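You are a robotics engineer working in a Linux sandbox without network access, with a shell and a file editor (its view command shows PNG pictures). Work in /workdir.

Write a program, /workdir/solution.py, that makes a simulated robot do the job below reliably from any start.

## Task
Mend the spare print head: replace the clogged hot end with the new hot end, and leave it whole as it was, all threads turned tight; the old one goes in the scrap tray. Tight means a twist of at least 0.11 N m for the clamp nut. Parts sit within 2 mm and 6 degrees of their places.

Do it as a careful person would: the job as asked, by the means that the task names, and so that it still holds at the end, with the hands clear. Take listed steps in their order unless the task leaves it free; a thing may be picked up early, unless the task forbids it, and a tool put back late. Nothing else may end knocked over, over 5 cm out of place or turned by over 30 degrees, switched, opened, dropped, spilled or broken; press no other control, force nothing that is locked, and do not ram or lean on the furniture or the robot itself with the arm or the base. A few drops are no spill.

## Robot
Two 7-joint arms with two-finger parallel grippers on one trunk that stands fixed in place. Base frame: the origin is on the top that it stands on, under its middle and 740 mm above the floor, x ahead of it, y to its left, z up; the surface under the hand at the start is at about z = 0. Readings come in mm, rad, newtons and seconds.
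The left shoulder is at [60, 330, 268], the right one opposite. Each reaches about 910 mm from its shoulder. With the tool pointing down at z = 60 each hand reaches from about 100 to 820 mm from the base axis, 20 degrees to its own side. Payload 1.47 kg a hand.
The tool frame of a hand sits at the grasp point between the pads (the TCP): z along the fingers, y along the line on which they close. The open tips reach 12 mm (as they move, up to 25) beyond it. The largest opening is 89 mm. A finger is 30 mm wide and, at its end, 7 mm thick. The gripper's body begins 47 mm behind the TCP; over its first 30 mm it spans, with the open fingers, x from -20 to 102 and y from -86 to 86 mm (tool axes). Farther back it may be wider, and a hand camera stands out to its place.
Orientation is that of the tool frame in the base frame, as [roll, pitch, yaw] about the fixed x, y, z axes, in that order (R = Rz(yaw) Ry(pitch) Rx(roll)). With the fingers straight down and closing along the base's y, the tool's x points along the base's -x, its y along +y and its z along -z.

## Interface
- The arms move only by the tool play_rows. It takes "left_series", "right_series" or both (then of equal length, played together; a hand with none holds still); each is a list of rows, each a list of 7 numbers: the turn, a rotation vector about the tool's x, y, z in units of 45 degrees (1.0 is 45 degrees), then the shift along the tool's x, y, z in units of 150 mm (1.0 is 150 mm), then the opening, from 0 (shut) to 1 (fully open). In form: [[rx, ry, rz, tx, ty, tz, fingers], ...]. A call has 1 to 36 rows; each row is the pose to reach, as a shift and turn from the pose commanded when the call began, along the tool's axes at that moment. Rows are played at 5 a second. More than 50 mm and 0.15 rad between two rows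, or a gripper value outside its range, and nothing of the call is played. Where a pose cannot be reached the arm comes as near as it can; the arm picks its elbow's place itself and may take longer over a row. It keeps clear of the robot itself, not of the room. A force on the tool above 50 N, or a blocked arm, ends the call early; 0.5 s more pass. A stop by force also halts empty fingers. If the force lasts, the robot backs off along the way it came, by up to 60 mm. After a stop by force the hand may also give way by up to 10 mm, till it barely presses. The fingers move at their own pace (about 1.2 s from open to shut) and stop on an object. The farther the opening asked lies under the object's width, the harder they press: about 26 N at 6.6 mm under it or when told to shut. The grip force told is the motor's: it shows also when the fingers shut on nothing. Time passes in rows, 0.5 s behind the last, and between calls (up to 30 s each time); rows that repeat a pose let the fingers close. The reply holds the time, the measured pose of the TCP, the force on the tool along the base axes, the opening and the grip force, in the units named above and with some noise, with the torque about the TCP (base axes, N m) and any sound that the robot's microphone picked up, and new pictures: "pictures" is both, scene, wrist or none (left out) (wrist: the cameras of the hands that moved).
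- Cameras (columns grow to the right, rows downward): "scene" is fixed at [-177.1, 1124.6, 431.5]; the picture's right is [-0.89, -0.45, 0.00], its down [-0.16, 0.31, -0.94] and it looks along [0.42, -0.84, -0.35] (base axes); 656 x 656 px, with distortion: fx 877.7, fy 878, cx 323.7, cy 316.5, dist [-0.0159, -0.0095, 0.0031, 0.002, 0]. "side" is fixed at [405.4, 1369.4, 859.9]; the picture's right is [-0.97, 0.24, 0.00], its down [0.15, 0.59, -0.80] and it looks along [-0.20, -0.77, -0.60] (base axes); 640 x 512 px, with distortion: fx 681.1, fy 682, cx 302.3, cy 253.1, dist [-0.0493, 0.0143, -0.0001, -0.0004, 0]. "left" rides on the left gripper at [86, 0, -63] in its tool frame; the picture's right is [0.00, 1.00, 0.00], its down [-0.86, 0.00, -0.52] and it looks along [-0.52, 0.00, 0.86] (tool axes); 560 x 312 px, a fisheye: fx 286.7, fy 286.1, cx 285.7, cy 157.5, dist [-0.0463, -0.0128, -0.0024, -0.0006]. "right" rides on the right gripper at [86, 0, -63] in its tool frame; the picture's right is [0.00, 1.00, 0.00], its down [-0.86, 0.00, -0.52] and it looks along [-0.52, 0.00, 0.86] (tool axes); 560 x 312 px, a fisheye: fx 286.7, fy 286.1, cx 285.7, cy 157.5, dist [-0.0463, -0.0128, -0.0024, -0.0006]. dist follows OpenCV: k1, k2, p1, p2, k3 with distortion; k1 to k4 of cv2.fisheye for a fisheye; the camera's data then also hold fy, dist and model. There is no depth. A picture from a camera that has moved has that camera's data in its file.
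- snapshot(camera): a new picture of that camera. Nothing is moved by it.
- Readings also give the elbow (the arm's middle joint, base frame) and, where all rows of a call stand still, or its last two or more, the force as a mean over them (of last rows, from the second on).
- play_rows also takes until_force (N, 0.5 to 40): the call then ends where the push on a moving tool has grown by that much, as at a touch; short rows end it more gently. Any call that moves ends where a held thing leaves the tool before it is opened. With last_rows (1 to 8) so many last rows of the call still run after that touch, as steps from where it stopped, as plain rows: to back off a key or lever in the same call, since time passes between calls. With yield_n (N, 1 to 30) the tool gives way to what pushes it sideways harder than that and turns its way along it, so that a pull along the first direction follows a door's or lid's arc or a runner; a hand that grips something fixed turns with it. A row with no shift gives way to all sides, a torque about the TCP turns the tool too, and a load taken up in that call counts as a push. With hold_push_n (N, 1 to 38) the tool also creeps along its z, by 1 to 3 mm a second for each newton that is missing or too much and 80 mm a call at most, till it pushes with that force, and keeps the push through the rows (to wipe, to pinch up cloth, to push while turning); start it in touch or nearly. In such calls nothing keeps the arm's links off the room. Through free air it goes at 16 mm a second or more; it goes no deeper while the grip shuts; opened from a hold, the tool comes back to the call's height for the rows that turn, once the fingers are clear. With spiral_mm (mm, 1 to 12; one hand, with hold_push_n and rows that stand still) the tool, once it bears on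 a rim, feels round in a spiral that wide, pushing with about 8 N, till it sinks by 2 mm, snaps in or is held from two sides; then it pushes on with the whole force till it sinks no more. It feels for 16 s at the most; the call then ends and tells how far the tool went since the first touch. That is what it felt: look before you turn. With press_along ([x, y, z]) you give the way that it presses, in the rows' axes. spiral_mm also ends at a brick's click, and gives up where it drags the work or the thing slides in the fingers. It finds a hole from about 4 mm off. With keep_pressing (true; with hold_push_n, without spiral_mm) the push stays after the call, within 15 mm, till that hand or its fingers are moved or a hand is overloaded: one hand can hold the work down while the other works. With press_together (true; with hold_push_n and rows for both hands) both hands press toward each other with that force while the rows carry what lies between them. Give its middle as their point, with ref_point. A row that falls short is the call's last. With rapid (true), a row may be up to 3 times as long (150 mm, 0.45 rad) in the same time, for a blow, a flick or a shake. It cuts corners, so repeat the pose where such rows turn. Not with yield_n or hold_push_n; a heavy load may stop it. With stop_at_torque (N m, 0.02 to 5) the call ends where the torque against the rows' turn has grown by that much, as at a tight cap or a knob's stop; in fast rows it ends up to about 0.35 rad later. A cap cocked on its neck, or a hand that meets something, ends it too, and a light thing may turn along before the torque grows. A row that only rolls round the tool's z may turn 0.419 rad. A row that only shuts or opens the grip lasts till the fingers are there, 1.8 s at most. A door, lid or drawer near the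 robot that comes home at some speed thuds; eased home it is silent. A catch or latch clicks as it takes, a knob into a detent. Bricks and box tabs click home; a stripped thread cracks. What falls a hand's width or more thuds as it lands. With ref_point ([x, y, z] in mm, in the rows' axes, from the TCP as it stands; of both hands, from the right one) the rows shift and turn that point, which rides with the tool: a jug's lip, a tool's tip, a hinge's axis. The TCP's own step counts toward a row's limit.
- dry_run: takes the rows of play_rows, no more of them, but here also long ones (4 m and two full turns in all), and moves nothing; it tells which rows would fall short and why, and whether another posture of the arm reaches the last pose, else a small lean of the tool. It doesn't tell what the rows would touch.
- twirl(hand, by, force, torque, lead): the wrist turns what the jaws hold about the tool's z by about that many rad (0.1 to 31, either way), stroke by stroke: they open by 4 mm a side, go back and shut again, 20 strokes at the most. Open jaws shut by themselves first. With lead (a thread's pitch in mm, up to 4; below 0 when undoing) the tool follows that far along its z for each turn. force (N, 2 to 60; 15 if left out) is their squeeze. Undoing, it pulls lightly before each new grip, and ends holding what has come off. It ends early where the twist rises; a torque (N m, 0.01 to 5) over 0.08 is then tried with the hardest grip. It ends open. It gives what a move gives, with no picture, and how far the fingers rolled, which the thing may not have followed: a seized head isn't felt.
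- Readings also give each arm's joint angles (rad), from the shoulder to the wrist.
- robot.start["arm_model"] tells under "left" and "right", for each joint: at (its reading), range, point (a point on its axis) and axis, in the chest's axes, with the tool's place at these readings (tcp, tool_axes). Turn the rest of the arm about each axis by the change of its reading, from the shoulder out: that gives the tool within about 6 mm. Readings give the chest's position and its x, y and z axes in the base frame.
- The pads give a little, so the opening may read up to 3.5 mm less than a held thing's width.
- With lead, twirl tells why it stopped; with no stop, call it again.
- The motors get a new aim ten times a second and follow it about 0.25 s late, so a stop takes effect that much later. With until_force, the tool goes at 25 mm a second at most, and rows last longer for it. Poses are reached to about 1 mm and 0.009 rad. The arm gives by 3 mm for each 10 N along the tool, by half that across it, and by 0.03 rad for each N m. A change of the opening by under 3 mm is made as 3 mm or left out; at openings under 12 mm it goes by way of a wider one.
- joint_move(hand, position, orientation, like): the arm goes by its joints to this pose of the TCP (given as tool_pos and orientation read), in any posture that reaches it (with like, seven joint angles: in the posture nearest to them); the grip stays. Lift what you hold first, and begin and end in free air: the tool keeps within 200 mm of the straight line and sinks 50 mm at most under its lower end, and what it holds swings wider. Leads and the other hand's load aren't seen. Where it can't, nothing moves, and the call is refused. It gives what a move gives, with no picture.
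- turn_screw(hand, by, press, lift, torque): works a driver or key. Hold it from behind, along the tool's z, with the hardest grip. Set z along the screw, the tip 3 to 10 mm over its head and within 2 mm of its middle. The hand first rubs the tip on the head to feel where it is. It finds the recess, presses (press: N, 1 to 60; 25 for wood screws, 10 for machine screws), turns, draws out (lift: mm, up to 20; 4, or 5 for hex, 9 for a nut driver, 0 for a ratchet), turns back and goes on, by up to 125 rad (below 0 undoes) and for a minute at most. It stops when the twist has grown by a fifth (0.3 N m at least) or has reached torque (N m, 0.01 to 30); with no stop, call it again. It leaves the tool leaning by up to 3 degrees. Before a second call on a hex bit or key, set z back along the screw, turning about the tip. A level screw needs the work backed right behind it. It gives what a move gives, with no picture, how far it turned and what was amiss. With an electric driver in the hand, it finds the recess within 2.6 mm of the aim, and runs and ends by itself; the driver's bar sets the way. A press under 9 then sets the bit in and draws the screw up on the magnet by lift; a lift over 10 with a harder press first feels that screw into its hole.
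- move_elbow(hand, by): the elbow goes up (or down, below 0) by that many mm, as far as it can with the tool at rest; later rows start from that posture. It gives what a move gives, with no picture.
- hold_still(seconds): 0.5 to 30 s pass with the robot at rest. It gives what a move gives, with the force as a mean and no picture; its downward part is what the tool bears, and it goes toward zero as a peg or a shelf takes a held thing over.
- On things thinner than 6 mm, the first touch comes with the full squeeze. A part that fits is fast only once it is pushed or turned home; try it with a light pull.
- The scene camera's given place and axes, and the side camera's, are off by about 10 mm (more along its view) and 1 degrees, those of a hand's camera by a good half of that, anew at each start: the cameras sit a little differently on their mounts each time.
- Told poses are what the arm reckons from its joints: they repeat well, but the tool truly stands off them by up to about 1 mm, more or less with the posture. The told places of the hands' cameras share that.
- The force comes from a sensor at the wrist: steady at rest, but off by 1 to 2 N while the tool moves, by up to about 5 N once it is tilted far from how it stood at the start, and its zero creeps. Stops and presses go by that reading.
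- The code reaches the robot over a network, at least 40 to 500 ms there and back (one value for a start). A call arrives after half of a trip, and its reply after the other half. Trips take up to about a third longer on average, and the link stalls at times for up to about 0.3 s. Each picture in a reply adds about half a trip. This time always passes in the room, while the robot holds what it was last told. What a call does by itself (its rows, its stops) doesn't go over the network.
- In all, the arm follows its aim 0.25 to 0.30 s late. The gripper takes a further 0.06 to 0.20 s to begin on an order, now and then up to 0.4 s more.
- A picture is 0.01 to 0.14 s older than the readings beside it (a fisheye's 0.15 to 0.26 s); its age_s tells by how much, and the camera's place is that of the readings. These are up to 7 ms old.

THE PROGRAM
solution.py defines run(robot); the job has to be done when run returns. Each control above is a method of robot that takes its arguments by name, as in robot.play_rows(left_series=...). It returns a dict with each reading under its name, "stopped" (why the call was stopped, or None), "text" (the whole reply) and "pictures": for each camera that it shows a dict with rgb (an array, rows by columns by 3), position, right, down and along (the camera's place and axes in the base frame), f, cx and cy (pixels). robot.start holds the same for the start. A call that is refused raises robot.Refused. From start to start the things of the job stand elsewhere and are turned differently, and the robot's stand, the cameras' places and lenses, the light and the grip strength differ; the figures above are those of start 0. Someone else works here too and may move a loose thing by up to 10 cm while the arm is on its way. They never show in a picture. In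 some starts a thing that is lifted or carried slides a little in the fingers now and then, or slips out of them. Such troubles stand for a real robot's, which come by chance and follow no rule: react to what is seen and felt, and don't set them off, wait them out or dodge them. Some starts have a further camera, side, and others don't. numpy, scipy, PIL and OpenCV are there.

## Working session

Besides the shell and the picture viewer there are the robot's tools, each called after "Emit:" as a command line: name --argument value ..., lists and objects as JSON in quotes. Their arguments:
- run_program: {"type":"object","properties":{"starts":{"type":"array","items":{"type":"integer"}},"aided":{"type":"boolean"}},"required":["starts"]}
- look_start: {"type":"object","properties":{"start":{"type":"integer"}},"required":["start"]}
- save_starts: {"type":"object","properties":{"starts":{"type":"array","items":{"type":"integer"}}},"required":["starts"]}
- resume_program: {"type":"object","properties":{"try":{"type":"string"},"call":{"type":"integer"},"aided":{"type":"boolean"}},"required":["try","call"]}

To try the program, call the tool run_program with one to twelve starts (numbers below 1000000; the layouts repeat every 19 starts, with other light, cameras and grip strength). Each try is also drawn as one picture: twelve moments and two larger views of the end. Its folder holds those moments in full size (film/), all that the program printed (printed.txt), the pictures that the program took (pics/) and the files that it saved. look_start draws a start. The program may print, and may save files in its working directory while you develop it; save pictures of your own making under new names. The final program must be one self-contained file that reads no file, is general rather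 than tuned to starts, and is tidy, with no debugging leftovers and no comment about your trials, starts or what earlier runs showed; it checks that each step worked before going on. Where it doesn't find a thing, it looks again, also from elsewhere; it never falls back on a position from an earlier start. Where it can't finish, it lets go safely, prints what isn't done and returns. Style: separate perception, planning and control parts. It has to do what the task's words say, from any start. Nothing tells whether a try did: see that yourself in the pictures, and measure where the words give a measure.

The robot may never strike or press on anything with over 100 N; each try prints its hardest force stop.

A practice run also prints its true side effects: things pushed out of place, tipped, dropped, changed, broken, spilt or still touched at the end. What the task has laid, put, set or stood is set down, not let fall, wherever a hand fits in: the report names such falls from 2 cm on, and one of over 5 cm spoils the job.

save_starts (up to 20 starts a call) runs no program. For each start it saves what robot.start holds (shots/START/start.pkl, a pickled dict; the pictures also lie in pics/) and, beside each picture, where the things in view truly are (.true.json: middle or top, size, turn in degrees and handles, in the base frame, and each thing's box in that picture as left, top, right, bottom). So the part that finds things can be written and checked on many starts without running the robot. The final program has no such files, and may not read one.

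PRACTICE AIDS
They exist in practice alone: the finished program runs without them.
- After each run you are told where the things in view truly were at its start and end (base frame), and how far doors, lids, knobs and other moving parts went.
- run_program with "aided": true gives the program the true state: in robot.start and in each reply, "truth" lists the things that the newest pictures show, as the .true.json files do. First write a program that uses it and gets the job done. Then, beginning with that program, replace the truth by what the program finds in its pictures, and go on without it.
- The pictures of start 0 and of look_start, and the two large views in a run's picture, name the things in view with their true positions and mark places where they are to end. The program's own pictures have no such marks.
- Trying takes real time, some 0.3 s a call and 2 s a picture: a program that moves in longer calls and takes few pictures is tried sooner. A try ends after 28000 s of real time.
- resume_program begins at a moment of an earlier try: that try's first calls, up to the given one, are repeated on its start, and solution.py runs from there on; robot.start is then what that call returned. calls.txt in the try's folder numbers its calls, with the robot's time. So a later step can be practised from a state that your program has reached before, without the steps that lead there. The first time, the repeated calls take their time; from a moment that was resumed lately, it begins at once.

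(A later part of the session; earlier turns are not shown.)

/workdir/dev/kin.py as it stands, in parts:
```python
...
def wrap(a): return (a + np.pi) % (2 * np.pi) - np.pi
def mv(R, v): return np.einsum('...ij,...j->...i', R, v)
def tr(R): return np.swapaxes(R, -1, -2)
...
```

View /workdir/v/a.png

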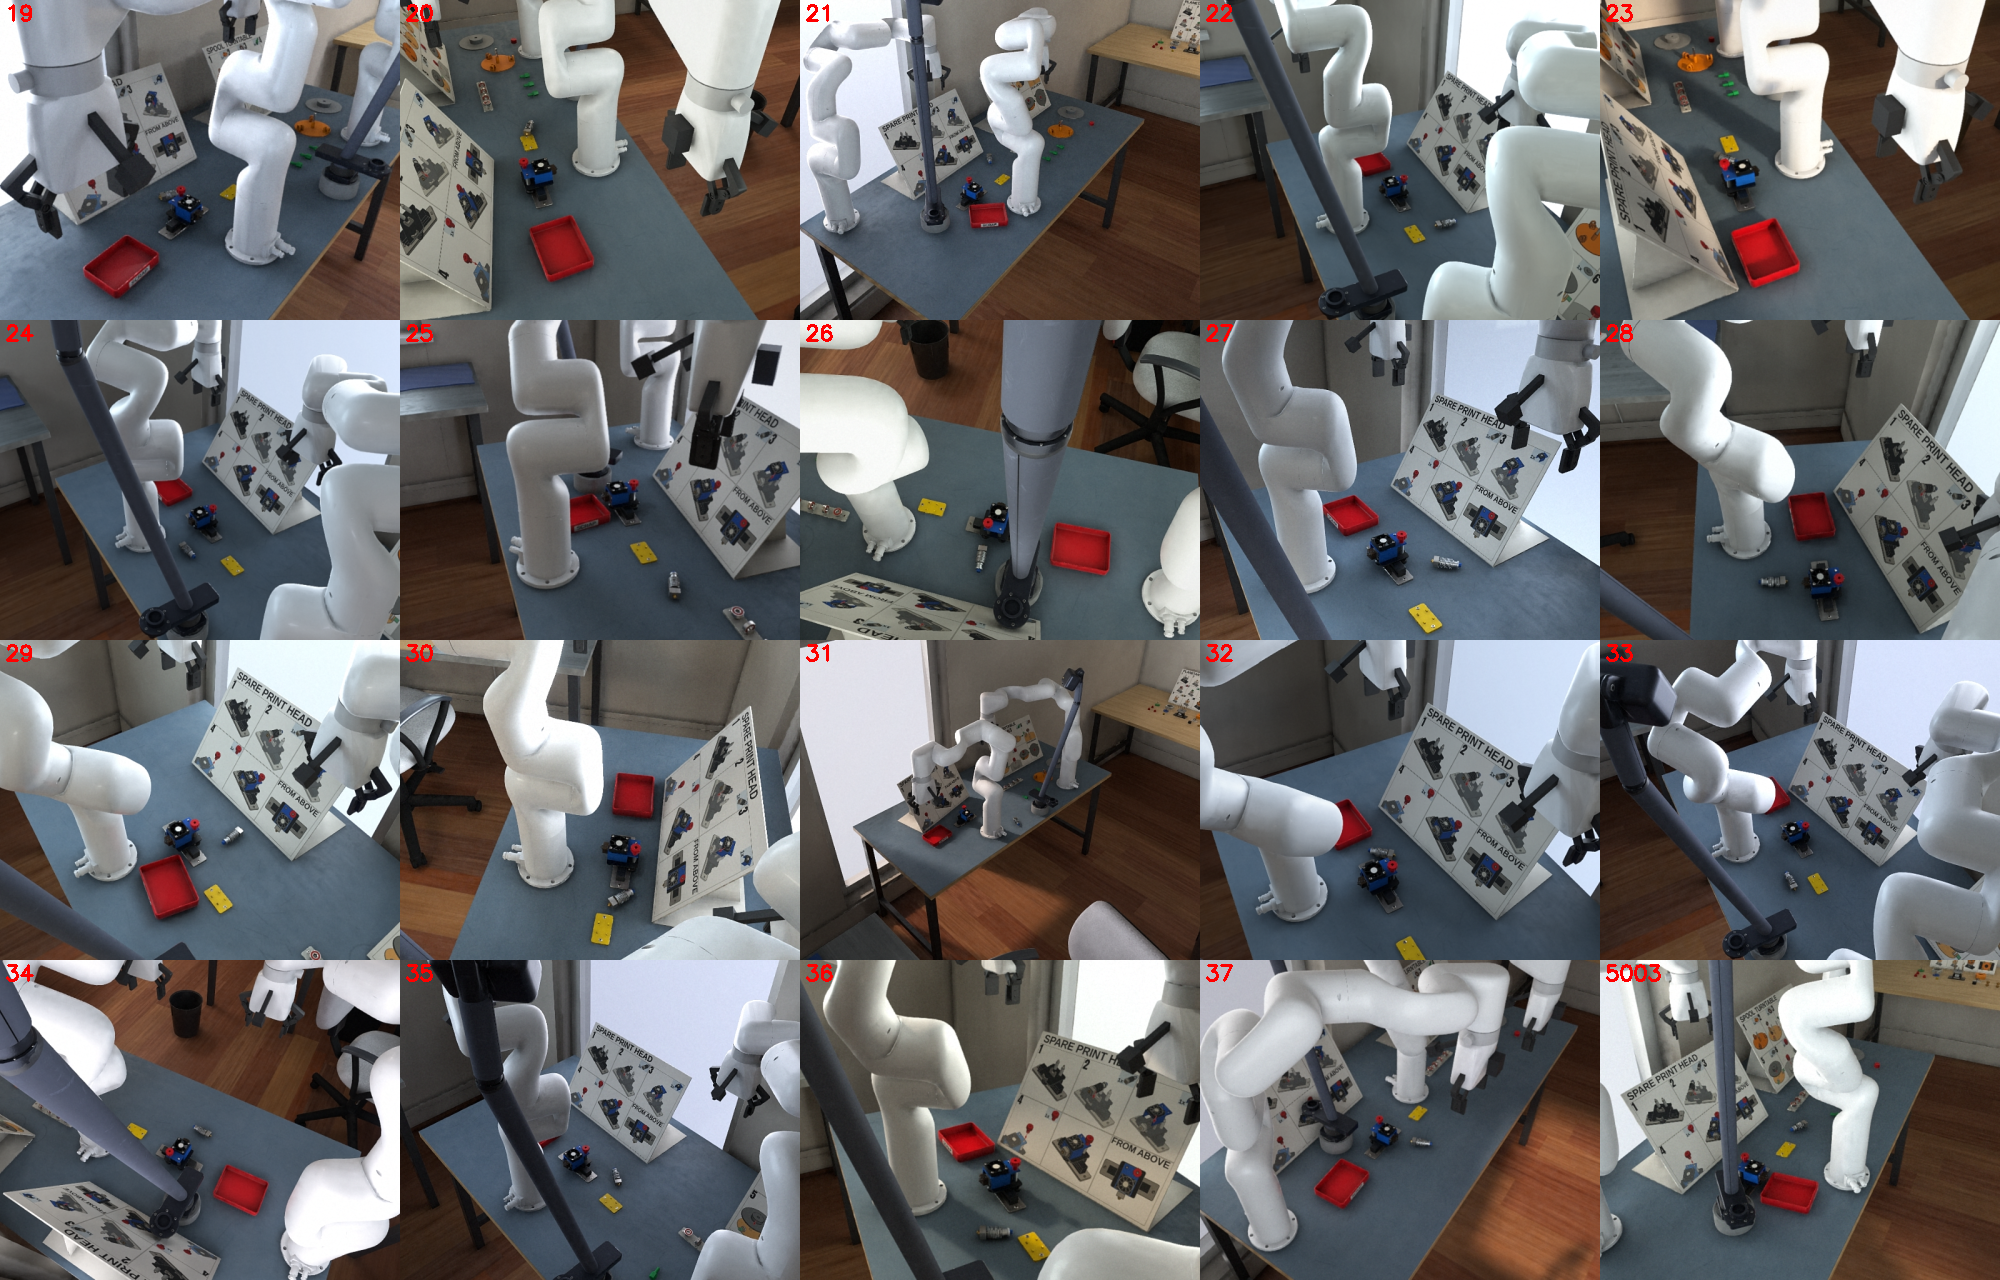

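```bash
mkdir -p /workdir/src; cd /workdir/src; cat > a_head.py <<'EOF'
"""Replace the clogged hot end of the spare print head.

Lengths are in mm, angles in rad, poses are 4 x 4 matrices in the base frame.
PERCEPTION finds the things in the hand cameras' pictures, PLANNING chooses
postures, routes and places, CONTROL moves the arms and does the job.
"""
import itertools

import cv2
import numpy as np
from scipy import ndimage
from scipy.sparse import csgraph, csr_matrix
from scipy.spatial import cKDTree
from scipy.spatial.transform import Rotation


class Trouble(Exception):
    """A step could not be done."""


# =============================================================================
# GEOMETRY
# =============================================================================

def rot(axis, angle):
    """Rotation matrices about the x (0), y (1) or z (2) axis."""
    angle = np.asarray(angle, float)
    R = np.zeros(angle.shape + (3, 3))
    j, k = (axis + 1) % 3, (axis + 2) % 3
    R[..., axis, axis] = 1
    R[..., j, j] = R[..., k, k] = np.cos(angle)
    R[..., k, j] = np.sin(angle)
    R[..., j, k] = -np.sin(angle)
    return R


def pose(position=(0, 0, 0), R=np.eye(3)):
    T = np.zeros(np.broadcast_shapes(np.shape(position)[:-1], R.shape[:-2]) + (4, 4))
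    T[..., :3, :3], T[..., :3, 3], T[..., 3, 3] = R, position, 1
    return T


def shift(x=0.0, y=0.0, z=0.0):
    return pose((x, y, z))


def turn(angle, axis=2):
    return pose(R=rot(axis, angle))


def flat(x, y, z, yaw):
    return pose((x, y, z), rot(2, yaw))


def twist(v):
    """The pose of a shift v[:3] and a rotation vector v[3:]."""
    return pose(v[:3], Rotation.from_rotvec(v[3:]).as_matrix())


def untwist(T):
    return np.r_[T[:3, 3], Rotation.from_matrix(T[:3, :3]).as_rotvec()]


def apply(T, points):
    return np.asarray(points, float) @ T[:3, :3].T + T[:3, 3]


def rotate(R, v):
    return np.einsum('...ij,...j->...i', R, v)


def transposed(R):
    return np.swapaxes(R, -1, -2)


def yaw_of(T):
    return np.arctan2(T[1, 0], T[0, 0])


def wrap(angle):
    return (angle + np.pi) % (2 * np.pi) - np.pi


inv = np.linalg.inv
norm = np.linalg.norm
DOWN = turn(np.pi, 0)       # a tool that points down, its camera on the +x side

EOF
cat > c_plan.py <<'EOF'

# =============================================================================
# PLANNING
# =============================================================================

class Kinematics:
    """One arm: spherical shoulder, elbow, offset wrist."""
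    UPPER = np.array([52.5, 0, 293])
    FORE = np.array([-77.5, 0, 342.5])
    WRIST = np.array([-76.0, 0, 247])

    def __init__(self, start, side):
        model = start['arm_model'][side]
        self.shoulder = np.add(start['chest position'], model['point'][0])
        self.mirror = np.sign(model['axis'][0][2])
        self.sign = np.array([self.mirror, 1] * 3 + [self.mirror])
        self.low, self.high = np.array(model['range']).T

    def frames(self, q):
        """The frames of the base, the six links and the tool: (..., 8, 4, 4)."""
        q = np.asarray(q) * self.sign
        R = [np.broadcast_to(np.eye(3), q.shape[:-1] + (3, 3))]
        for i in range(7):
            R.append(R[-1] @ rot(1 if i % 2 else 2, q[..., i]))
        R[7] = R[7] @ rot(2, np.pi)
        shoulder = np.broadcast_to(self.shoulder, q.shape[:-1] + (3,))
        elbow = shoulder + R[3] @ self.UPPER
        wrist = elbow + R[4] @ self.FORE
        origins = [shoulder] * 4 + [elbow, wrist, wrist, wrist + R[6] @ self.WRIST]
        return pose(np.stack(origins, -2), np.stack(R, -3))

    def tool(self, q):
        return self.frames(q)[..., 7, :, :]

    def solve(self, T, roll):
        """The four postures (..., 4, 7) that reach T with a wrist roll; nan where none does."""
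        q7 = np.asarray(roll) * self.mirror
        R6 = T[..., :3, :3] @ rot(2, -np.pi - q7)
        reach = T[..., :3, 3] - R6 @ self.WRIST - self.shoulder
        q7 = np.broadcast_to(q7, reach.shape[:-1])
        a, b = norm(self.UPPER), norm(self.FORE)
        bend = np.arctan2(self.UPPER[0], self.UPPER[2]) - np.arctan2(self.FORE[0], self.FORE[2])
        postures = []
        with np.errstate(invalid='ignore', divide='ignore'):
            q4 = np.arccos(((reach ** 2).sum(-1) - a * a - b * b) / (2 * a * b)) + bend
            reach4 = rotate(rot(1, -q4), self.UPPER) + self.FORE
            reach6 = rotate(transposed(R6), reach)
            swing = np.arcsin(-reach6[..., 1] / reach4[..., 0])
            for q5 in (swing, np.pi - swing):
                reach5 = rotate(rot(2, -q5), reach4)
                q6 = np.arctan2(reach5[..., 0], reach5[..., 2]) - np.arctan2(reach6[..., 0], reach6[..., 2])
                R3 = R6 @ rot(1, -q6) @ rot(2, -q5) @ rot(1, -q4)
                for s in (1, -1):
                    q1 = np.arctan2(s * R3[..., 1, 2], s * R3[..., 0, 2])
                    q2 = s * np.arccos(np.clip(R3[..., 2, 2], -1, 1))
                    q3 = np.arctan2(s * R3[..., 2, 1], -s * R3[..., 2, 0])
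                    postures.append(np.stack([q1, q2, q3, q4, wrap(q5), wrap(q6), q7], -1))
        return np.stack(postures, -2) * self.sign

    def room(self, q):
        """How far postures are from the nearest joint limit."""
        return np.nan_to_num(np.minimum(q - self.low, self.high - q).min(-1), nan=-1.0)

    def postures(self, T):
        q = self.solve(T, np.linspace(-2.9, 2.9, 97)).reshape(-1, 7)
        return q[self.room(q) > 0.06]

    def follow(self, q, T):
        """For each posture the nearest one that reaches T; nan where there is none near."""
        rolls = q[:, 6:] + np.linspace(-0.3, 0.3, 13)
        found = self.solve(T, rolls).reshape(len(q), -1, 7)
        gap = np.where(self.room(found) > 0.04, norm(found - q[:, None], axis=-1), np.inf)
        best = found[np.arange(len(q)), gap.argmin(1)]
        best[gap.min(1) > 0.9] = np.nan
        return best


def beads(*knots):
    """Spheres (x, y, z, r) strung along a line of knots."""
    knots = np.array(knots, float)
    parts = [knots[:1]]
    for a, b in zip(knots, knots[1:]):
        count = int(np.ceil(norm((b - a)[:3]) / (0.9 * min(a[3], b[3]))))
        parts.append(np.linspace(a, b, count + 1)[1:])
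    return np.vstack(parts)


# The right arm's base and links as spheres in their frames; the left arm is its mirror image.
LINKS = (
    np.vstack([beads((0, 0, -250, 50), (0, 0, -110, 48), (0, 0, -30, 52)), [(0, 0, -290, 68), (-75, 0, -228, 30)]]),
    beads((0, -5, 0, 52), (0, 70, 0, 52)),
    beads((0, 70, 45, 52), (0, 70, 95, 52), (0, 0, 95, 48), (0, 0, 215, 43)),
    beads((-0, 0, 240, 42), (20, 22, 275, 42), (52.5, 22, 293, 42), (52.5, -55, 293, 42)),
    beads((0, -58, 0, 42), (-77, -65, 85, 42), (-77, 0, 85, 42), (-77, 0, 175, 42)),
    beads((0, -10, -150, 34), (0, -50, -110, 30), (0, -65, -60, 30), (0, -60, 0, 32)),
    np.vstack([beads((0, 0, 0, 42), (0, -35, 0, 42)), beads((-38, 0, 0, 41), (-76, 0, 0, 40), (-76, 0, 40, 40))]),
)
MAST = np.vstack([beads((0, 0, 20, 54), (0, 0, 55, 40)), beads((-95, 0, 85, 32), (55, 0, 85, 31)),
                  beads((0, 0, 100, 24), (-160, 0, 700, 24)), [(-130, 0, 820, 90)]])
OPEN = 88.7


def tip_reach(opening):
    """How far the finger tips reach beyond the TCP."""
    return np.interp(opening, (0, 20, 30, 44, 60, 75, OPEN), (24.3, 25.3, 24.9, 23.7, 21.3, 17.6, 12.4))


def hand_spheres(opening):
    """The gripper and its camera as spheres in the tool frame."""
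    tip, half = tip_reach(opening), opening / 2
    knuckle = np.interp(opening, (0, 20, 44, OPEN), (54, 62, 72, 86)), np.interp(opening, (20, 44, OPEN), (-45, -52, -72))
    side = [(x, half + 3.5, tip - 4.5, 4.5) for x in (-11, 0, 11)]
    side += [(x, half + 7.5, tip - z, 9) for x in (-7, 7) for z in (20, 35)]
    side += [(0, half + 15, tip - 56, 17), (0, knuckle[0] - 15, knuckle[1], 18), (0, 28, -72, 26), (0, 20, -112, 35)]
    middle = [(0, 0, -70, 25), (0, 0, -145, 44), (0, 0, -175, 50), (-38, 0, -103, 26),
              (93, 0, -83, 22), (72, 0, -100, 14), (52, 0, -114, 14)]
    return np.vstack([side, np.multiply(side, (1, -1, 1, 1)), middle])


class Obstacles:
    """What an arm has to stay clear of: the table, boxes (pose, half sizes) and spheres."""

    def __init__(self, boxes=(), spheres=()):
        self.boxes = list(boxes)
        self.spheres = np.vstack([MAST, *spheres])

    def distance(self, points):
        gap = points[..., 2].copy()
        for frame, half in self.boxes:
            outside = abs(apply(inv(frame), points)) - half
            np.minimum(gap, norm(np.maximum(outside, 0), axis=-1) + np.minimum(outside.max(-1), 0), out=gap)
        squares = (points ** 2).sum(-1)[..., None] - 2 * points @ self.spheres[:, :3].T + (self.spheres[:, :3] ** 2).sum(-1)
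        return np.minimum(gap, (np.sqrt(abs(squares)) - self.spheres[:, 3]).min(-1))


class Planner:
    """Clear postures of one arm, and routes between them."""

    def __init__(self, kinematics):
        self.kin = kinematics
        self.links = [spheres * (1, kinematics.mirror, 1, 1) for spheres in LINKS]
        self.random = np.random.default_rng(0)

    def body(self, q, hand):
        """The spheres of each of the eight bodies in the base frame."""
        frames = self.kin.frames(q)
        bodies = []
        for i, spheres in enumerate(self.links + [hand]):
            centres = spheres[:, :3] @ transposed(frames[..., i, :3, :3]) + frames[..., i, None, :3, 3]
            radii = np.broadcast_to(spheres[:, 3:], centres.shape[:-1] + (1,))
            bodies.append(np.concatenate([centres, radii], -1))
        return bodies

    def self_clearance(self, bodies):
        gap = np.inf
        for near, far in (((0, 1, 2), (5, 6, 7)), ((0, 1), (4,)), ((3, 4), (7,))):
            a = np.concatenate([bodies[i] for i in near], -2)[..., None, :]
            b = np.concatenate([bodies[i] for i in far], -2)[..., None, :, :]
            gap = np.minimum(gap, (norm(a[..., :3] - b[..., :3], axis=-1) - a[..., 3] - b[..., 3]).min((-1, -2)))
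        return gap
EOF
cat > /workdir/dev/t1.py <<'EOF'
import sys, pickle, time
src='/workdir/src/'
exec(open(src+'a_head.py').read()); exec(open(src+'c_plan.py').read())
np.set_printoptions(precision=2,suppress=True,linewidth=200)
st=pickle.load(open('/workdir/shots/0/start.pkl','rb'))
k=Kinematics(st,'left'); P=Planner(k)
print(k.tool(st['left_joint angles'])[:3,3], k.mirror, [len(l) for l in LINKS], len(hand_spheres(30)), len(MAST))
for name,T,w in (('hot',flat(210,370,62,0)@DOWN,36),('hot up',flat(210,370,130,0)@DOWN,36),('shroud',flat(216,370,68,0)@DOWN,60),('nut',flat(253,356,97,0)@DOWN,30),('hot320',flat(210,320,62,0)@DOWN,36)):
    q=k.postures(T); c=P.self_clearance(P.body(q,hand_spheres(w)))
    print(name,len(q))
    o=np.argsort(q[:,6]); 
    for i in o[c[o]>5][::max(1,(c>5).sum()//14)]: print('   ',q[i],round(c[i]),round(k.room(q[i]),2), k.frames(q[i])[4,:3,3].round())
EOF
python3 /workdir/dev/t1.py
```

```text
[ 68.29 730.32 373.09] -1.0 [9, 3, 9, 7, 10, 9, 7] 29 40
hot 90
    [-2.54  0.3   2.45  2.84  2.79 -0.56 -2.9 ] 14 0.15 [ 40. 384. 560.]
    [ 0.67 -0.32 -0.74  2.84  2.74 -0.57 -2.84] 45 0.21 [ 39. 392. 558.]
    [ 0.8  -0.37 -0.82  2.86  2.66 -0.59 -2.72] 45 0.3 [ 38. 408. 554.]
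    [ 0.95 -0.45 -0.92  2.88  2.52 -0.64 -2.54] 45 0.28 [ 37. 435. 545.]
    [ 1.09 -0.56 -1.    2.91  2.39 -0.71 -2.36] 45 0.25 [ 38. 467. 531.]
    [ 1.21 -0.71 -1.07  2.94  2.25 -0.82 -2.17] 45 0.22 [ 42. 507. 507.]
    [ 1.33 -0.92 -1.15  2.98  2.1  -0.99 -1.99] 40 0.18 [ 54. 554. 464.]
    [ 1.45 -1.24 -1.24  3.02  1.94 -1.28 -1.81] 22 0.14 [ 77. 606. 379.]
    [ 1.15  1.3  -1.89  3.02 -1.92 -1.33  1.27] 45 0.14 [219.  97. 363.]
    [ 1.28  0.95 -1.99  2.98 -2.08 -1.02  1.45] 45 0.18 [171. 128. 456.]
    [ 1.4   0.73 -2.06  2.94 -2.23 -0.84  1.63] 45 0.21 [136. 164. 503.]
    [ 1.52  0.58 -2.13  2.91 -2.37 -0.72  1.81] 45 0.25 [111. 196. 529.]
    [ 1.65  0.46 -2.21  2.88 -2.51 -0.65  1.99] 45 0.28 [ 94. 224. 544.]
    [ 1.8   0.37 -2.31  2.86 -2.64 -0.6   2.18] 45 0.3 [ 81. 249. 553.]
    [-1.22 -0.33  0.76  2.85 -2.73 -0.58  2.3 ] 8 0.31 [ 74. 264. 558.]
    [ 2.06  0.28 -2.49  2.84 -2.81 -0.56  2.42] 45 0.24 [ 68. 278. 561.]
    [-1.   -0.27  0.59  2.83 -2.86 -0.55  2.48] 22 0.2 [ 65. 284. 562.]
    [ 2.33  0.24 -2.69  2.82 -2.94 -0.54  2.6 ] 45 0.11 [ 61. 298. 564.]
    [-0.7  -0.23  0.37  2.82 -2.98 -0.54  2.66] 42 0.07 [ 59. 304. 564.]
hot up 109
    [-2.66  0.51  2.63  2.77  2.82 -0.86 -2.9 ] 12 0.15 [-20. 401. 546.]
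    [ 0.69 -0.59 -0.64  2.78  2.7  -0.9  -2.72] 41 0.34 [-19. 437. 534.]
    [ 0.99 -0.78 -0.8   2.82  2.51 -1.02 -2.42] 41 0.34 [ -6. 501. 502.]
    [ 1.25 -1.04 -0.9   2.87  2.34 -1.22 -2.11] 41 0.29 [ 26. 567. 445.]
    [ 1.51 -1.4  -0.96  2.92  2.2  -1.52 -1.81] 29 0.14 [ 85. 615. 348.]
    [-1.22 -1.83  0.87  3.06  0.89  1.89 -1.15] 9 0.1 [ -4.  43. 224.]
    [ 2.14  1.63 -2.38  3.09  0.77  1.67 -0.97] 27 0.07 [-68.  62. 288.]
    [ 0.53 -1.67 -0.79  3.08 -0.8   1.71  0.48] 41 0.08 [-177.  510.  276.]
    [ 1.09  1.43 -2.18  2.93 -2.19 -1.55  1.27] 27 0.11 [229.  96. 339.]
    [ 1.35  1.06 -2.23  2.87 -2.33 -1.24  1.57] 41 0.29 [154. 105. 439.]
    [ 1.61  0.79 -2.33  2.82 -2.5  -1.03  1.87] 41 0.34 [ 91. 145. 499.]
    [ 1.9   0.6  -2.48  2.79 -2.69 -0.91  2.18] 41 0.37 [ 47. 194. 533.]
    [-1.1  -0.55  0.58  2.77 -2.76 -0.88  2.3 ] 16 0.29 [ 34. 214. 541.]
    [ 2.27  0.48 -2.71  2.76 -2.88 -0.84  2.48] 41 0.18 [ 17. 245. 550.]
    [-0.7  -0.45  0.32  2.75 -2.96 -0.82  2.6 ] 39 0.1 [  8. 265. 554.]
shroud 90
    [-2.52  0.3   2.44  2.82  2.79 -0.59 -2.9 ] 17 0.15 [ 40. 386. 560.]
    [-2.38  0.35  2.35  2.83  2.7  -0.61 -2.78] 9 0.28 [ 38. 402. 556.]
    [ 0.88 -0.4  -0.87  2.84  2.61 -0.64 -2.66] 51 0.32 [ 37. 420. 551.]
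    [ 1.07 -0.54 -0.99  2.87  2.43 -0.72 -2.42] 51 0.28 [ 38. 461. 534.]
    [ 1.23 -0.73 -1.08  2.92  2.25 -0.86 -2.17] 51 0.24 [ 44. 512. 503.]
    [ 1.39 -1.04 -1.18  2.96  2.05 -1.11 -1.93] 41 0.19 [ 64. 577. 435.]
    [ 1.09  1.55 -1.85  3.01 -1.85 -1.58  1.21] 23 0.08 [241.  95. 290.]
    [ 1.26  1.01 -1.97  2.96 -2.07 -1.09  1.45] 51 0.2 [178. 119. 442.]
    [ 1.42  0.71 -2.07  2.91 -2.26 -0.84  1.69] 51 0.25 [131. 166. 506.]
    [ 1.59  0.53 -2.16  2.87 -2.45 -0.71  1.93] 51 0.29 [102. 208. 536.]
    [ 1.78  0.39 -2.28  2.84 -2.63 -0.63  2.18] 51 0.32 [ 82. 243. 552.]
    [-1.24 -0.34  0.78  2.83 -2.72 -0.61  2.3 ] 10 0.33 [ 75. 259. 557.]
    [-1.1  -0.29  0.68  2.81 -2.8  -0.59  2.42] 19 0.25 [ 69. 274. 560.]
    [-0.93 -0.26  0.56  2.81 -2.89 -0.57  2.54] 29 0.16 [ 63. 288. 563.]
    [-0.73 -0.23  0.39  2.8  -2.98 -0.56  2.66] 43 0.08 [ 59. 302. 564.]
nut 124
    [-2.4   0.27  2.41  2.67  2.86 -0.69 -2.9 ] 46 0.15 [ 54. 383. 561.]
    [-2.11  0.38  2.2   2.69  2.68 -0.74 -2.66] 31 0.38 [ 55. 421. 551.]
    [-1.91  0.53  2.09  2.72  2.49 -0.82 -2.42] 25 0.43 [ 60. 464. 534.]
    [-1.76  0.74  2.02  2.76  2.31 -0.95 -2.17] 23 0.4 [ 73. 515. 501.]
    [-1.6   1.03  1.97  2.81  2.12 -1.18 -1.93] 23 0.35 [100. 572. 436.]
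    [-1.43  1.5   1.93  2.86  1.94 -1.59 -1.69] 9 0.06 [149. 611. 308.]
    [-0.85 -1.24  0.91  3.07  0.89  1.28 -0.79] 7 0.09 [-85. 103. 394.]
    [ 0.4  -1.08 -0.72  3.09 -0.7   1.12  0.36] 56 0.07 [-148.  455.  441.]
    [ 0.68 -1.37 -1.01  3.05 -0.99  1.42  0.6 ] 68 0.11 [-130.  542.  355.]
    [ 0.99 -1.93 -1.18  3.   -1.23  1.98  0.85] 81 0.1 [-54. 592. 185.]
    [-1.83 -1.08  1.18  2.82 -2.09 -1.23  1.63] 24 0.34 [170. 101. 423.]
    [-1.68 -0.77  1.13  2.77 -2.28 -0.98  1.87] 23 0.39 [127. 148. 494.]
    [-1.52 -0.56  1.06  2.73 -2.47 -0.83  2.11] 25 0.43 [ 99. 195. 530.]
    [-1.33 -0.4   0.96  2.7  -2.65 -0.74  2.36] 30 0.4 [ 81. 236. 549.]
    [-1.06 -0.28  0.77  2.67 -2.83 -0.69  2.6 ] 43 0.22 [ 70. 273. 560.]
hot320 98
    [-2.64  0.24  2.79  2.84  2.98 -0.54 -2.84] 38 0.08 [ 49. 357. 564.]
    [-2.44  0.27  2.64  2.85  2.89 -0.55 -2.72] 25 0.16 [ 51. 371. 563.]
    [-2.28  0.3   2.52  2.85  2.81 -0.56 -2.6 ] 14 0.25 [ 53. 385. 560.]
    [-2.14  0.34  2.42  2.86  2.72 -0.58 -2.48] 5 0.29 [ 56. 400. 557.]
    [ 1.18 -0.42 -0.84  2.88  2.59 -0.62 -2.3 ] 39 0.27 [ 63. 425. 550.]
    [ 1.37 -0.55 -0.96  2.92  2.42 -0.7  -2.05] 39 0.24 [ 77. 464. 533.]
    [ 1.54 -0.74 -1.06  2.96  2.23 -0.84 -1.81] 39 0.2 [100. 511. 501.]
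    [ 1.71 -1.06 -1.17  3.01  2.03 -1.11 -1.57] 28 0.15 [141. 566. 430.]
    [ 1.43  1.51 -1.85  3.05 -1.85 -1.53  1.51] 29 0.1 [152.  49. 302.]
    [ 1.6   0.98 -2.    3.   -2.08 -1.04  1.75] 39 0.16 [100.  97. 449.]
    [ 1.77  0.7  -2.1   2.95 -2.27 -0.81  1.99] 39 0.21 [ 71. 156. 509.]
    [ 1.94  0.52 -2.21  2.91 -2.45 -0.68  2.24] 39 0.25 [ 56. 204. 538.]
    [ 2.14  0.4  -2.33  2.88 -2.63 -0.61  2.48] 39 0.28 [ 49. 242. 552.]
    [-0.82 -0.32  0.69  2.86 -2.76 -0.57  2.66] 8 0.3 [ 47. 267. 559.]
    [-0.67 -0.29  0.58  2.85 -2.84 -0.55  2.78] 18 0.21 [ 46. 282. 561.]
    [-0.49 -0.26  0.45  2.84 -2.93 -0.54  2.9 ] 30 0.13 [ 45. 296. 563.]
```

```bash
cd /workdir/src; cat >> c_plan.py <<'EOF'

    def arm_clearance(self, q, hand, obstacles):
        """The least gap of the links to the obstacles, and of the arm and hand to themselves."""
        bodies = self.body(q, hand)
        links = np.concatenate(bodies[3:7], -2)
        return np.minimum((obstacles.distance(links[..., :3]) - links[..., 3]).min(-1), self.self_clearance(bodies))

    def clearance(self, q, hand, obstacles):
        return np.minimum(self.arm_clearance(q, hand, obstacles), obstacles.clearance(self.kin.tool(q), hand))

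    def rate(self, q, poses, hand, obstacles):
        """The cost of working through these tool poses from each posture; inf where it can't be done."""
        cost = np.zeros(len(q))
        for T in poses:
            live = np.isfinite(cost)
            if not live.any():
                break
            after = self.kin.follow(q[live], T)
            gap = np.nan_to_num(self.arm_clearance(after, hand, obstacles), nan=-1.0)
            strain = np.maximum(0, 35 - gap) / 8 + 15 * np.maximum(0, 0.3 - self.kin.room(after))
            cost[live] = np.maximum(cost[live], np.where(gap > 10, strain, np.inf))
            q = q.copy()
            q[live] = after
        return cost

    def entries(self, poses, hand, obstacles):
        """The postures at the first pose from which all the poses can be worked through, with their costs."""
        q = self.kin.postures(poses[0])
        cost = self.rate(q, poses, hand, obstacles)
        return q[np.isfinite(cost)], cost[np.isfinite(cost)]

    def route(self, start, goals, costs, hand, obstacles, tilt):
        """Waypoints from start to the cheapest goal in reach, and its index. The tool leans by tilt at most."""
        own = float(self.clearance(start, hand, obstacles))
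        ends = self.clearance(goals, hand, obstacles)
        tilt = max(tilt, np.arccos(-self.kin.tool(start)[2, 2]) + 0.05)

        def passable(a, b):
            q = np.linspace(a, b, int(abs(b - a).max() / 0.035) + 2)
            tools = self.kin.tool(q)
            if (-tools[:, 2, 2] < np.cos(tilt)).any():
                return False
            # Close to either end the route may be as tight as that end is.
            way = np.r_[0, np.cumsum(norm(np.diff(tools[:, :3, 3], axis=0), axis=1))]
            gap = self.clearance(q, hand, obstacles)
            need = np.minimum(np.minimum(gap[0] + way / 10, gap[-1] + (way[-1] - way) / 10) - 1.5, self.MARGIN)
            return (gap >= need).all()

        costs = costs + np.where(ends > min(own, 4), 0, np.inf)
        direct = costs + norm((goals - start) * self.EFFORT, axis=1)
        for i in np.argsort(direct)[:12]:
            if direct[i] < direct.min() + 1 and passable(start, goals[i]):
                return [goals[i]], i
        chosen = np.argsort(costs + 0.15 * norm(goals - start, axis=1))[:150]
        chosen = chosen[np.isfinite(costs[chosen])]
        for count in (4000, 16000) if len(chosen) else ():
            anchors = self.kin.tool(np.vstack([start, goals[chosen]]))[:, :3, 3]
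            nodes = np.vstack([start, goals[chosen], self.roadmap(anchors, count, hand, obstacles)])
            path = self.search(nodes, costs[chosen], passable)
            if path:
                return self.shorten(nodes[path], passable)[1:], chosen[path[-1] - 1]
        raise Trouble('no clear way for the arm')

    def roadmap(self, anchors, count, hand, obstacles):
        """Clear postures with the tool pointing down, over the anchors and all round."""
        uniform = self.random.uniform
        places = uniform((-150, -450, 130), (550, 450, 500), (count, 3)) + self.kin.shoulder * (0, 1, 0)
        near = count // 4
        places[:near] = anchors[0] + uniform((-60, -60, 0), (60, 60, 220), (near, 3))
        places[near:2 * near] = self.random.choice(anchors[1:], near) + uniform((-60, -60, 0), (60, 60, 220), (near, 3))
        tools = pose(places, rot(2, uniform(-np.pi, np.pi, count))) @ DOWN
        q = self.kin.solve(tools, uniform(-2.9, 2.9, count)).reshape(-1, 7)
        q = self.random.permutation(q[self.kin.room(q) > 0.08])[:count // 2]
        gaps = [self.clearance(part, hand, obstacles) for part in np.array_split(q, len(q) // 200 + 1)]
        return q[np.concatenate(gaps) > self.MARGIN]

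    def search(self, nodes, goal_costs, passable):
        """The cheapest way from node 0 to one of the next nodes, checking only the edges that it takes."""
        count = len(nodes)
        lengths, neighbours = cKDTree(nodes * self.EFFORT).query(nodes * self.EFFORT, min(count, 40))
        graph = csr_matrix((lengths.ravel() ** 1.2 + 0.01, neighbours.ravel(), np.arange(count + 1) * lengths.shape[1]))
        graph = graph.maximum(graph.T).tocsr()
        checked = set()
        for _ in range(400):
            distance, before = csgraph.dijkstra(graph, indices=0, return_predecessors=True)
            total = distance[1:len(goal_costs) + 1] + goal_costs
            if not np.isfinite(total.min()):
                break
            path = [1 + total.argmin()]
            while path[0]:
                path.insert(0, before[path[0]])
            edges = set(zip(path, path[1:]))
            if edges <= checked:
                return path
            for a, b in edges - checked:
                if passable(nodes[a], nodes[b]):
                    checked.add((a, b))
                else:
                    graph[a, b] = graph[b, a] = np.inf
        return None

    @staticmethod
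    def shorten(path, passable):
        kept, i = [path[0]], 0
        while i < len(path) - 1:
            i = next(j for j in range(len(path) - 1, i, -1) if j == i + 1 or passable(path[i], path[j]))
            kept.append(path[i])
        return kept
EOF
python3 - <<'EOF'
s=open('/workdir/src/c_plan.py').read()
s=s.replace('''    """Clear postures of one arm, and routes between them."""
''','''    """Clear postures of one arm, and routes between them."""
    MARGIN = 16.0
    EFFORT = np.array([1, 1, 0.7, 1, 0.7, 0.7, 0.4])
''')
s=s.replace('''        return np.minimum(gap, (np.sqrt(abs(squares)) - self.spheres[:, 3]).min(-1))
''','''        return np.minimum(gap, (np.sqrt(abs(squares)) - self.spheres[:, 3]).min(-1))

    def clearance(self, tools, hand):
        """The least gap of a hand's spheres at each of these tool poses."""
        centres = hand[:, :3] @ transposed(tools[..., :3, :3]) + tools[..., None, :3, 3]
        return (self.distance(centres) - hand[:, 3]).min(-1)
''')
s=s.replace('''        gap = points[..., 2].copy()
''','''        gap = np.minimum(points[..., 2], (self.BOUNDS - abs(points[..., :2] - (250, 0))).min(-1))
''')
s=s.replace('''boxes (pose, half sizes) and spheres."""
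''','''boxes (pose, half sizes) and spheres."""
    BOUNDS = np.array([600, 860])       # the arms stay over the bench and close to it
''')
open('/workdir/src/c_plan.py','w').write(s)
EOF
cat > b0_cam.py <<'EOF'

# =============================================================================
# PERCEPTION
# =============================================================================

class Camera:
    """A hand camera: its fisheye lens and its mount on the tool, which each fit of a part refines."""
    MOUNT_ERROR = np.array([6, 6, 6, 0.012, 0.012, 0.012])

    def __init__(self, data, tool):
        self.focal = np.array([data['f'], data['fy']])
        self.centre = np.array([data['cx'], data['cy']])
        self.distortion = np.r_[1, data['dist']][::-1]
        axes = Rotation.from_matrix(np.array([data['right'], data['down'], data['along']]).T).as_matrix()
        self.mount = inv(tool) @ pose(data['position'], axes)
        self.information = np.diag(self.MOUNT_ERROR ** -2.0)

    def pixels(self, points):
        """Where points of the camera's frame appear."""
        radius = np.maximum(np.hypot(points[..., 0], points[..., 1]), 1e-9)
        angle = np.minimum(np.arctan2(radius, points[..., 2]), 1.5)
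        scale = angle * np.polyval(self.distortion, angle ** 2) / radius
        return self.centre + self.focal * points[..., :2] * scale[..., None]

    def rays(self, pixels):
        plane = (pixels - self.centre) / self.focal
        radius = np.maximum(norm(plane, axis=-1, keepdims=True), 1e-9)
        angle = radius
        for _ in range(10):
            angle = radius / np.polyval(self.distortion, angle ** 2)
        return np.concatenate([plane / radius * np.sin(angle), np.cos(angle)], -1)


class Picture:
    """A picture with the tool's pose and the opening when it was taken."""

    def __init__(self, camera, rgb, tool, opening):
        self.camera, self.tool, self.opening = camera, tool, opening
        self.rgb = np.asarray(rgb, np.float32)

    @property
    def eye(self):
        return self.tool @ self.camera.mount

    def pixels(self, points):
        return self.camera.pixels(apply(inv(self.eye), points))

EOF
cat > d0_arm.py <<'EOF'

# =============================================================================
# CONTROL
# =============================================================================

class Arm:
    """Moves one arm and keeps its latest readings."""

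    def __init__(self, robot, side):
        self.robot, self.side, self.reading = robot, side, robot.start
        self.kin = Kinematics(robot.start, side)
        self.planner = Planner(self.kin)
        self.camera = Camera(robot.start['pictures'][side], self.tool)
        self.aim = self.tool                    # the pose last commanded
        self.opening = self.width               # the opening last commanded
        self.load = np.zeros((0, 4))            # what the hand holds, as spheres

    def read(self, name):
        return np.array(self.reading[f'{self.side}_{name}'], float)

    @property
    def tool(self):
        return pose(self.read('tool_pos'), Rotation.from_euler('xyz', self.read('orientation')).as_matrix())

    @property
    def q(self):
        return self.read('joint angles')

    @property
    def width(self):
        return float(self.read('grip_width'))

    @property
    def hand(self):
        return np.vstack([hand_spheres(self.width), self.load])

    def spheres(self):
        return np.vstack(self.planner.body(self.q, self.hand))

    def play(self, rows, **options):
        grip = min(1.0, self.opening / OPEN)
        series = [[*map(float, row[3:] / (np.pi / 4)), *map(float, row[:3] / 150), grip] for row in rows]
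        self.reading = self.robot.play_rows(**{f'{self.side}_series': series}, **options)

    def line(self, target, step=30.0, angle_step=0.14, **options):
        """Move straight to a pose. Tells why the move ended early, if it did."""
        way = untwist(inv(self.aim) @ target)
        count = int(np.clip(np.ceil(max(norm(way[:3]) / step, norm(way[3:]) / angle_step)), 1, 35))
        self.play([way * k / count for k in range(1, count + 1)] + [way], **options)
        self.aim = self.tool if self.reading['stopped'] else target
        return self.reading['stopped']

    def fingers(self, opening):
        self.opening = opening
        self.play([np.zeros(6)] * 2)

    def rest(self, seconds=0.5):
        self.reading = self.robot.hold_still(seconds=seconds)

    def picture(self):
        self.rest()
        rgb = self.robot.snapshot(camera=self.side)['pictures'][self.side]['rgb']
        return Picture(self.camera, rgb, self.tool, self.width)

    def follow(self, waypoints):
        """Go through postures by the joints, in steps short enough to keep to the planned way."""
        for goal in waypoints:
            start = self.q
            for q in np.linspace(start, goal, int(np.ceil(abs(goal - start).max() / 0.5)) + 1)[1:]:
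                T = self.kin.tool(q)
                self.reading = self.robot.joint_move(
                    hand=self.side, position=T[:3, 3].tolist(), like=q.tolist(),
                    orientation=Rotation.from_matrix(T[:3, :3]).as_euler('xyz').tolist())
                self.aim = self.tool if self.reading['stopped'] else T
                if self.reading['stopped']:
                    return self.reading['stopped']
        return None

EOF
cat > /workdir/dev/s1.py <<'EOF'
import pickle, time
PITCH = turn(np.arctan2(0.517, 0.856), 1)
def go(arm, other, poses, boxes):
    obs = Obstacles(boxes, [other.spheres()])
    E = [arm.planner.entries([T], arm.hand, obs) for T in poses]
    t = time.time()
    way, i = arm.planner.route(arm.q, np.vstack([e[0] for e in E]), np.concatenate([e[1] for e in E]), arm.hand, obs, 1.1)
    t = time.time() - t; q0 = arm.q
    try: s = arm.follow(way)
    except arm.robot.Refused as e: s = 'REFUSED ' + str(e)
    print(arm.side, len(way), round(t, 1), np.round(way[-1], 2), 'dq', np.round(abs(arm.q - way[-1]).max(), 2), np.round(arm.tool[:3, 3]), s)
def run(robot):
    arms = [Arm(robot, s) for s in ('left', 'right')]
    log = []
    unknown = [(shift(250, 0, 0), np.array([900, 1000, 275]))]
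    for a in arms:
        if a.tool[2, 3] < 330: a.line(shift(z=330 - a.tool[2, 3]) @ a.aim)
    def view(a, o, x, y, z, yaws):
        m = a.camera.mount
        go(a, o, [flat(x, y, z, yaw) @ DOWN @ PITCH @ shift(-86, 0, 63) for yaw in yaws], unknown)
        p = a.picture(); r = robot.snapshot(camera='none') if 0 else a.reading
        log.append(dict(side=a.side, rgb=p.rgb.astype(np.uint8), tool=p.tool, width=p.opening, q={b.side: b.q for b in arms}, truth=r.get('truth')))
    L, R = arms
    view(R, L, 400, -520, 470, [-0.3])
    for x, y, yaws in ((400, 520, [.3]), (230, 560, [0.6, 1.0]), (480, 300, [0]), (330, 110, [-.3, 0]), (130, 130, [-1.2, -.8])): view(L, R, x, y, 470, yaws)
    go(L, R, [flat(400, 520, 470, .3) @ DOWN @ PITCH @ shift(-86, 0, 63)], unknown)
    for x, y, yaws in ((480, -280, [0]), (330, -90, [.3, 0]), (130, -130, [1.2, .8])): view(R, L, x, y, 470, yaws)
    start = {k: v for k, v in robot.start.items()}
    pickle.dump(dict(start=start, log=log), open('survey.pkl', 'wb'))
EOF
cat a_head.py b0_cam.py c_plan.py d0_arm.py ../dev/s1.py > ../solution.py
```

```text
(no output)
```

Emit:
run_program --starts '[30,25]' --aided true

```text
start 30: the program crashed; ended at 35 s after 26 calls; force stops 0; side effects: none; picture: runs/013_start30/film.png
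truly, at the start (base frame, mm): new hot end middle [238.0, 272.0, 11.0], turned -47.0 degrees; fan shroud middle [228.0, 370.0, 50.0], turned -90.0 degrees; clamp nut middle [253.0, 356.0, 70.0], turned -90.0 degrees; clogged hot end middle [209.0, 370.0, 44.0], turned -90.0 degrees; scrap top [230.0, 570.0, 4.0], turned -87.0 degrees; ball bearing middle [290.0, -14.0, 16.0], turned -90.0 degrees; ball bearing middle [289.0, -48.0, 15.0], turned 0.0 degrees; ball bearing middle [289.0, -88.0, 15.0], turned 0.0 degrees; ball bearing middle [289.0, -128.0, 15.0], turned 0.0 degrees; leaflet middle [479.0, -280.0, 133.0], turned -90.0 degrees; scrap tray middle [230.0, 570.0, 13.0], turned -87.0 degrees; leaflet middle [403.0, 442.0, 133.0], turned -90.0 degrees; axle pin middle [141.0, -30.0, 7.0], turned -170.0 degrees; axle pin middle [141.0, -90.0, 7.0], turned -175.0 degrees
truly, at the end (base frame, mm): new hot end middle [238.0, 272.0, 11.0], turned -47.0 degrees; fan shroud middle [228.0, 370.0, 50.0], turned -90.0 degrees; clamp nut middle [253.0, 356.0, 70.0], turned -90.0 degrees; clogged hot end middle [209.0, 370.0, 44.0], turned -90.0 degrees; scrap top [230.0, 570.0, 4.0], turned -87.0 degrees; ball bearing middle [290.0, -14.0, 16.0], turned -90.0 degrees; platter middle [260.0, -480.0, 11.0], turned -90.0 degrees; leaflet middle [479.0, -280.0, 133.0], turned -90.0 degrees; ball bearing middle [289.0, -48.0, 15.0], turned 0.0 degrees; ball bearing middle [289.0, -88.0, 15.0], turned 0.0 degrees; axle pin middle [141.0, -30.0, 7.0], turned -170.0 degrees; ball bearing middle [289.0, -128.0, 15.0], turned 0.0 degrees; axle pin middle [141.0, -90.0, 7.0], turned -175.0 degrees
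right 1 0.0 [-0.1  -0.93 -0.35  2.51 -0.28  0.99  0.  ] dq 0.0 [ 360. -508.  371.] None
left 1 0.0 [-1.03 -0.89  0.26  2.49  0.53  1.08 -0.66] dq 0.05 [361. 508. 371.] None
left 1 0.0 [-1.23 -1.22 -0.03  2.62  0.3   1.3  -0.66] dq 0.02 [196. 537. 372.] None
left 1 0.0 [-1.   -1.08  0.65  2.4   0.87  1.24 -0.6 ] dq 0.07 [438. 300. 371.] None
left 1 0.0 [-0.11 -1.21  0.65  2.44  0.46  1.27  0.3 ] dq 0.03 [289. 110. 371.] None
Traceback (most recent call last):
  File "solution.py", line 513, in run
    for x, y, yaws in ((400, 520, [.3]), (230, 560, [0.6, 1.0]), (480, 300, [0]), (330, 110, [-.3, 0]), (130, 130, [-1.2, -.8])): view(L, R, x, y, 470, yaws)
                                                                                                                                  ~~~~^^^^^^^^^^^^^^^^^^^^^^^
  File "solution.py", line 508, in view
    go(a, o, [flat(x, y, z, yaw) @ DOWN @ PITCH @ shift(-86, 0, 63) for yaw in yaws], unknown)
    ~~^^^^^^^^^^^^^^^^^^^^^^^^^^^^^^^^^^^^^^^^^^^^^^^^^^^^^^^^^^^^^^^^^^^^^^^^^^^^^^^^^^^^^^^^
  File "solution.py", line 495, in go
    way, i = arm.planner.route(arm.q, np.vstack([e[0] for e in E]), np.concatenate([e[1] for e in E]), arm.hand, obs, 1.1)
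             ~~~~~~~~~~~~~~~~~^^^^^^^^^^^^^^^^^^^^^^^^^^^^^^^^^^^^^^^^^^^^^^^^^^^^^^^^^^^^^^^^^^^^^^^^^^^^^^^^^^^^^^^^^^^^
  File "solution.py", line 364, in route
    raise Trouble('no clear way for the arm')
<run_path>.Trouble: no clear way for the arm

start 25: the program crashed; ended at 27 s after 26 calls; force stops 2, the hardest at 60 N; side effects: none; picture: runs/013_start25/film.png
truly, at the start (base frame, mm): new hot end middle [307.0, -278.0, 11.0], turned 18.0 degrees; fan shroud middle [112.0, -72.0, 50.0], turned -45.0 degrees; clamp nut middle [139.0, -64.0, 70.0], turned -45.0 degrees; clogged hot end middle [99.0, -85.0, 44.0], turned -45.0 degrees; scrap top [35.0, -155.0, 4.0], turned 53.0 degrees; leaflet middle [340.0, 17.0, 133.0], turned -49.0 degrees; axle pin middle [333.0, -416.0, 7.0], turned -125.0 degrees; axle pin middle [376.0, -459.0, 7.0], turned -130.0 degrees; ball bearing middle [427.0, -300.0, 16.0], turned -45.0 degrees; ball bearing middle [451.0, -324.0, 15.0], turned 45.0 degrees; ball bearing middle [479.0, -353.0, 15.0], turned 45.0 degrees; axle pin middle [418.0, -501.0, 7.0], turned -135.0 degrees; ball bearing middle [507.0, -381.0, 15.0], turned 45.0 degrees; scrap tray middle [35.0, -155.0, 13.0], turned 53.0 degrees; turntable base middle [558.0, -545.0, 30.0], turned -45.0 degrees
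truly, at the end (base frame, mm): new hot end middle [307.0, -278.0, 11.0], turned 18.0 degrees; fan shroud middle [112.0, -72.0, 50.0], turned -45.0 degrees; clamp nut middle [139.0, -64.0, 70.0], turned -45.0 degrees; clogged hot end middle [99.0, -85.0, 44.0], turned -45.0 degrees; scrap top [35.0, -155.0, 4.0], turned 53.0 degrees; leaflet middle [340.0, 17.0, 133.0], turned -49.0 degrees; axle pin middle [376.0, -459.0, 7.0], turned -130.0 degrees; axle pin middle [418.0, -501.0, 7.0], turned -135.0 degrees; axle pin middle [333.0, -416.0, 7.0], turned -125.0 degrees; ball bearing middle [507.0, -381.0, 15.0], turned 45.0 degrees; ball bearing middle [479.0, -353.0, 15.0], turned 45.0 degrees; ball bearing middle [451.0, -324.0, 15.0], turned 45.0 degrees; turntable base middle [558.0, -545.0, 30.0], turned -45.0 degrees; ball bearing middle [427.0, -300.0, 16.0], turned -45.0 degrees
right 1 0.0 [-0.84 -0.87  0.14  2.51  0.38  1.02 -0.54] dq 0.04 [ 361. -508.  372.] None
left 1 0.0 [ 0.06 -0.98 -0.44  2.5  -0.43  1.04  0.12] dq 1.01 [432. 290. 381.] stopped (left hand): the force on the tool passed its limit at 50 N (the readings are from after the stop); the commanded pose is now the measured one
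left 1 0.0 [-1.23 -1.22 -0.03  2.62  0.3   1.3  -0.66] dq 1.53 [417. 307. 383.] stopped (left hand): the force on the tool passed its limit at 60 N (the readings are from after the stop); the commanded pose is now the measured one
left 1 0.0 [ 0.26 -0.76 -0.11  2.47 -0.2   0.9   0.24] dq 0.02 [438. 300. 371.] None
left 1 0.0 [ 0.46 -1.03  0.29  2.55  0.06  1.08  0.36] dq 0.01 [290. 122. 372.] None
Traceback (most recent call last):
  File "solution.py", line 513, in run
    for x, y, yaws in ((400, 520, [.3]), (230, 560, [0.6, 1.0]), (480, 300, [0]), (330, 110, [-.3, 0]), (130, 130, [-1.2, -.8])): view(L, R, x, y, 470, yaws)
                                                                                                                                  ~~~~^^^^^^^^^^^^^^^^^^^^^^^
  File "solution.py", line 508, in view
    go(a, o, [flat(x, y, z, yaw) @ DOWN @ PITCH @ shift(-86, 0, 63) for yaw in yaws], unknown)
    ~~^^^^^^^^^^^^^^^^^^^^^^^^^^^^^^^^^^^^^^^^^^^^^^^^^^^^^^^^^^^^^^^^^^^^^^^^^^^^^^^^^^^^^^^^
  File "solution.py", line 495, in go
    way, i = arm.planner.route(arm.q, np.vstack([e[0] for e in E]), np.concatenate([e[1] for e in E]), arm.hand, obs, 1.1)
             ~~~~~~~~~~~~~~~~~^^^^^^^^^^^^^^^^^^^^^^^^^^^^^^^^^^^^^^^^^^^^^^^^^^^^^^^^^^^^^^^^^^^^^^^^^^^^^^^^^^^^^^^^^^^^
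  File "solution.py", line 364, in route
    raise Trouble('no clear way for the arm')
<run_path>.Trouble: no clear way for the arm
```

View /workdir/runs/013_start25/film.png

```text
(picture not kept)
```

```bash
cd /workdir; ls runs/013_start25 runs/013_start25/pics runs/013_start25/film; python3 - <<'EOF'
import cv2,glob,numpy as np
fs=sorted(glob.glob('/workdir/runs/013_start25/pics/*.png')); print(fs)
ims=[cv2.resize(cv2.imread(f),(560,312)) if 'left' in f or 'right' in f else None for f in fs]; ims=[i for i in ims if i is not None]
while len(ims)%3: ims.append(ims[0]*0)
cv2.imwrite('v/a.png',np.vstack([np.hstack(ims[k:k+3]) for k in range(0,len(ims),3)]))
EOF
```

```text
runs/013_start25:
calls.txt
film
film.png
pics
printed.txt
solution.py

runs/013_start25/film:
00_0s.png
01_0s.png
02_5s.png
03_5s.png
04_10s.png
05_10s.png
06_16s.png
07_16s.png
08_22s.png
09_22s.png
10_27s.png
11_27s.png

runs/013_start25/pics:
000_left.json
000_left.png
000_right.json
000_right.png
000_scene.json
000_scene.png
000_side.json
000_side.png
012_right.json
012_right.png
018_left.json
018_left.png
021_left.json
021_left.png
027_left.json
027_left.png
030_left.json
030_left.png
['/workdir/runs/013_start25/pics/000_left.png', '/workdir/runs/013_start25/pics/000_right.png', '/workdir/runs/013_start25/pics/000_scene.png', '/workdir/runs/013_start25/pics/000_side.png', '/workdir/runs/013_start25/pics/012_right.png', '/workdir/runs/013_start25/pics/018_left.png', '/workdir/runs/013_start25/pics/021_left.png', '/workdir/runs/013_start25/pics/027_left.png', '/workdir/runs/013_start25/pics/030_left.png']
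```

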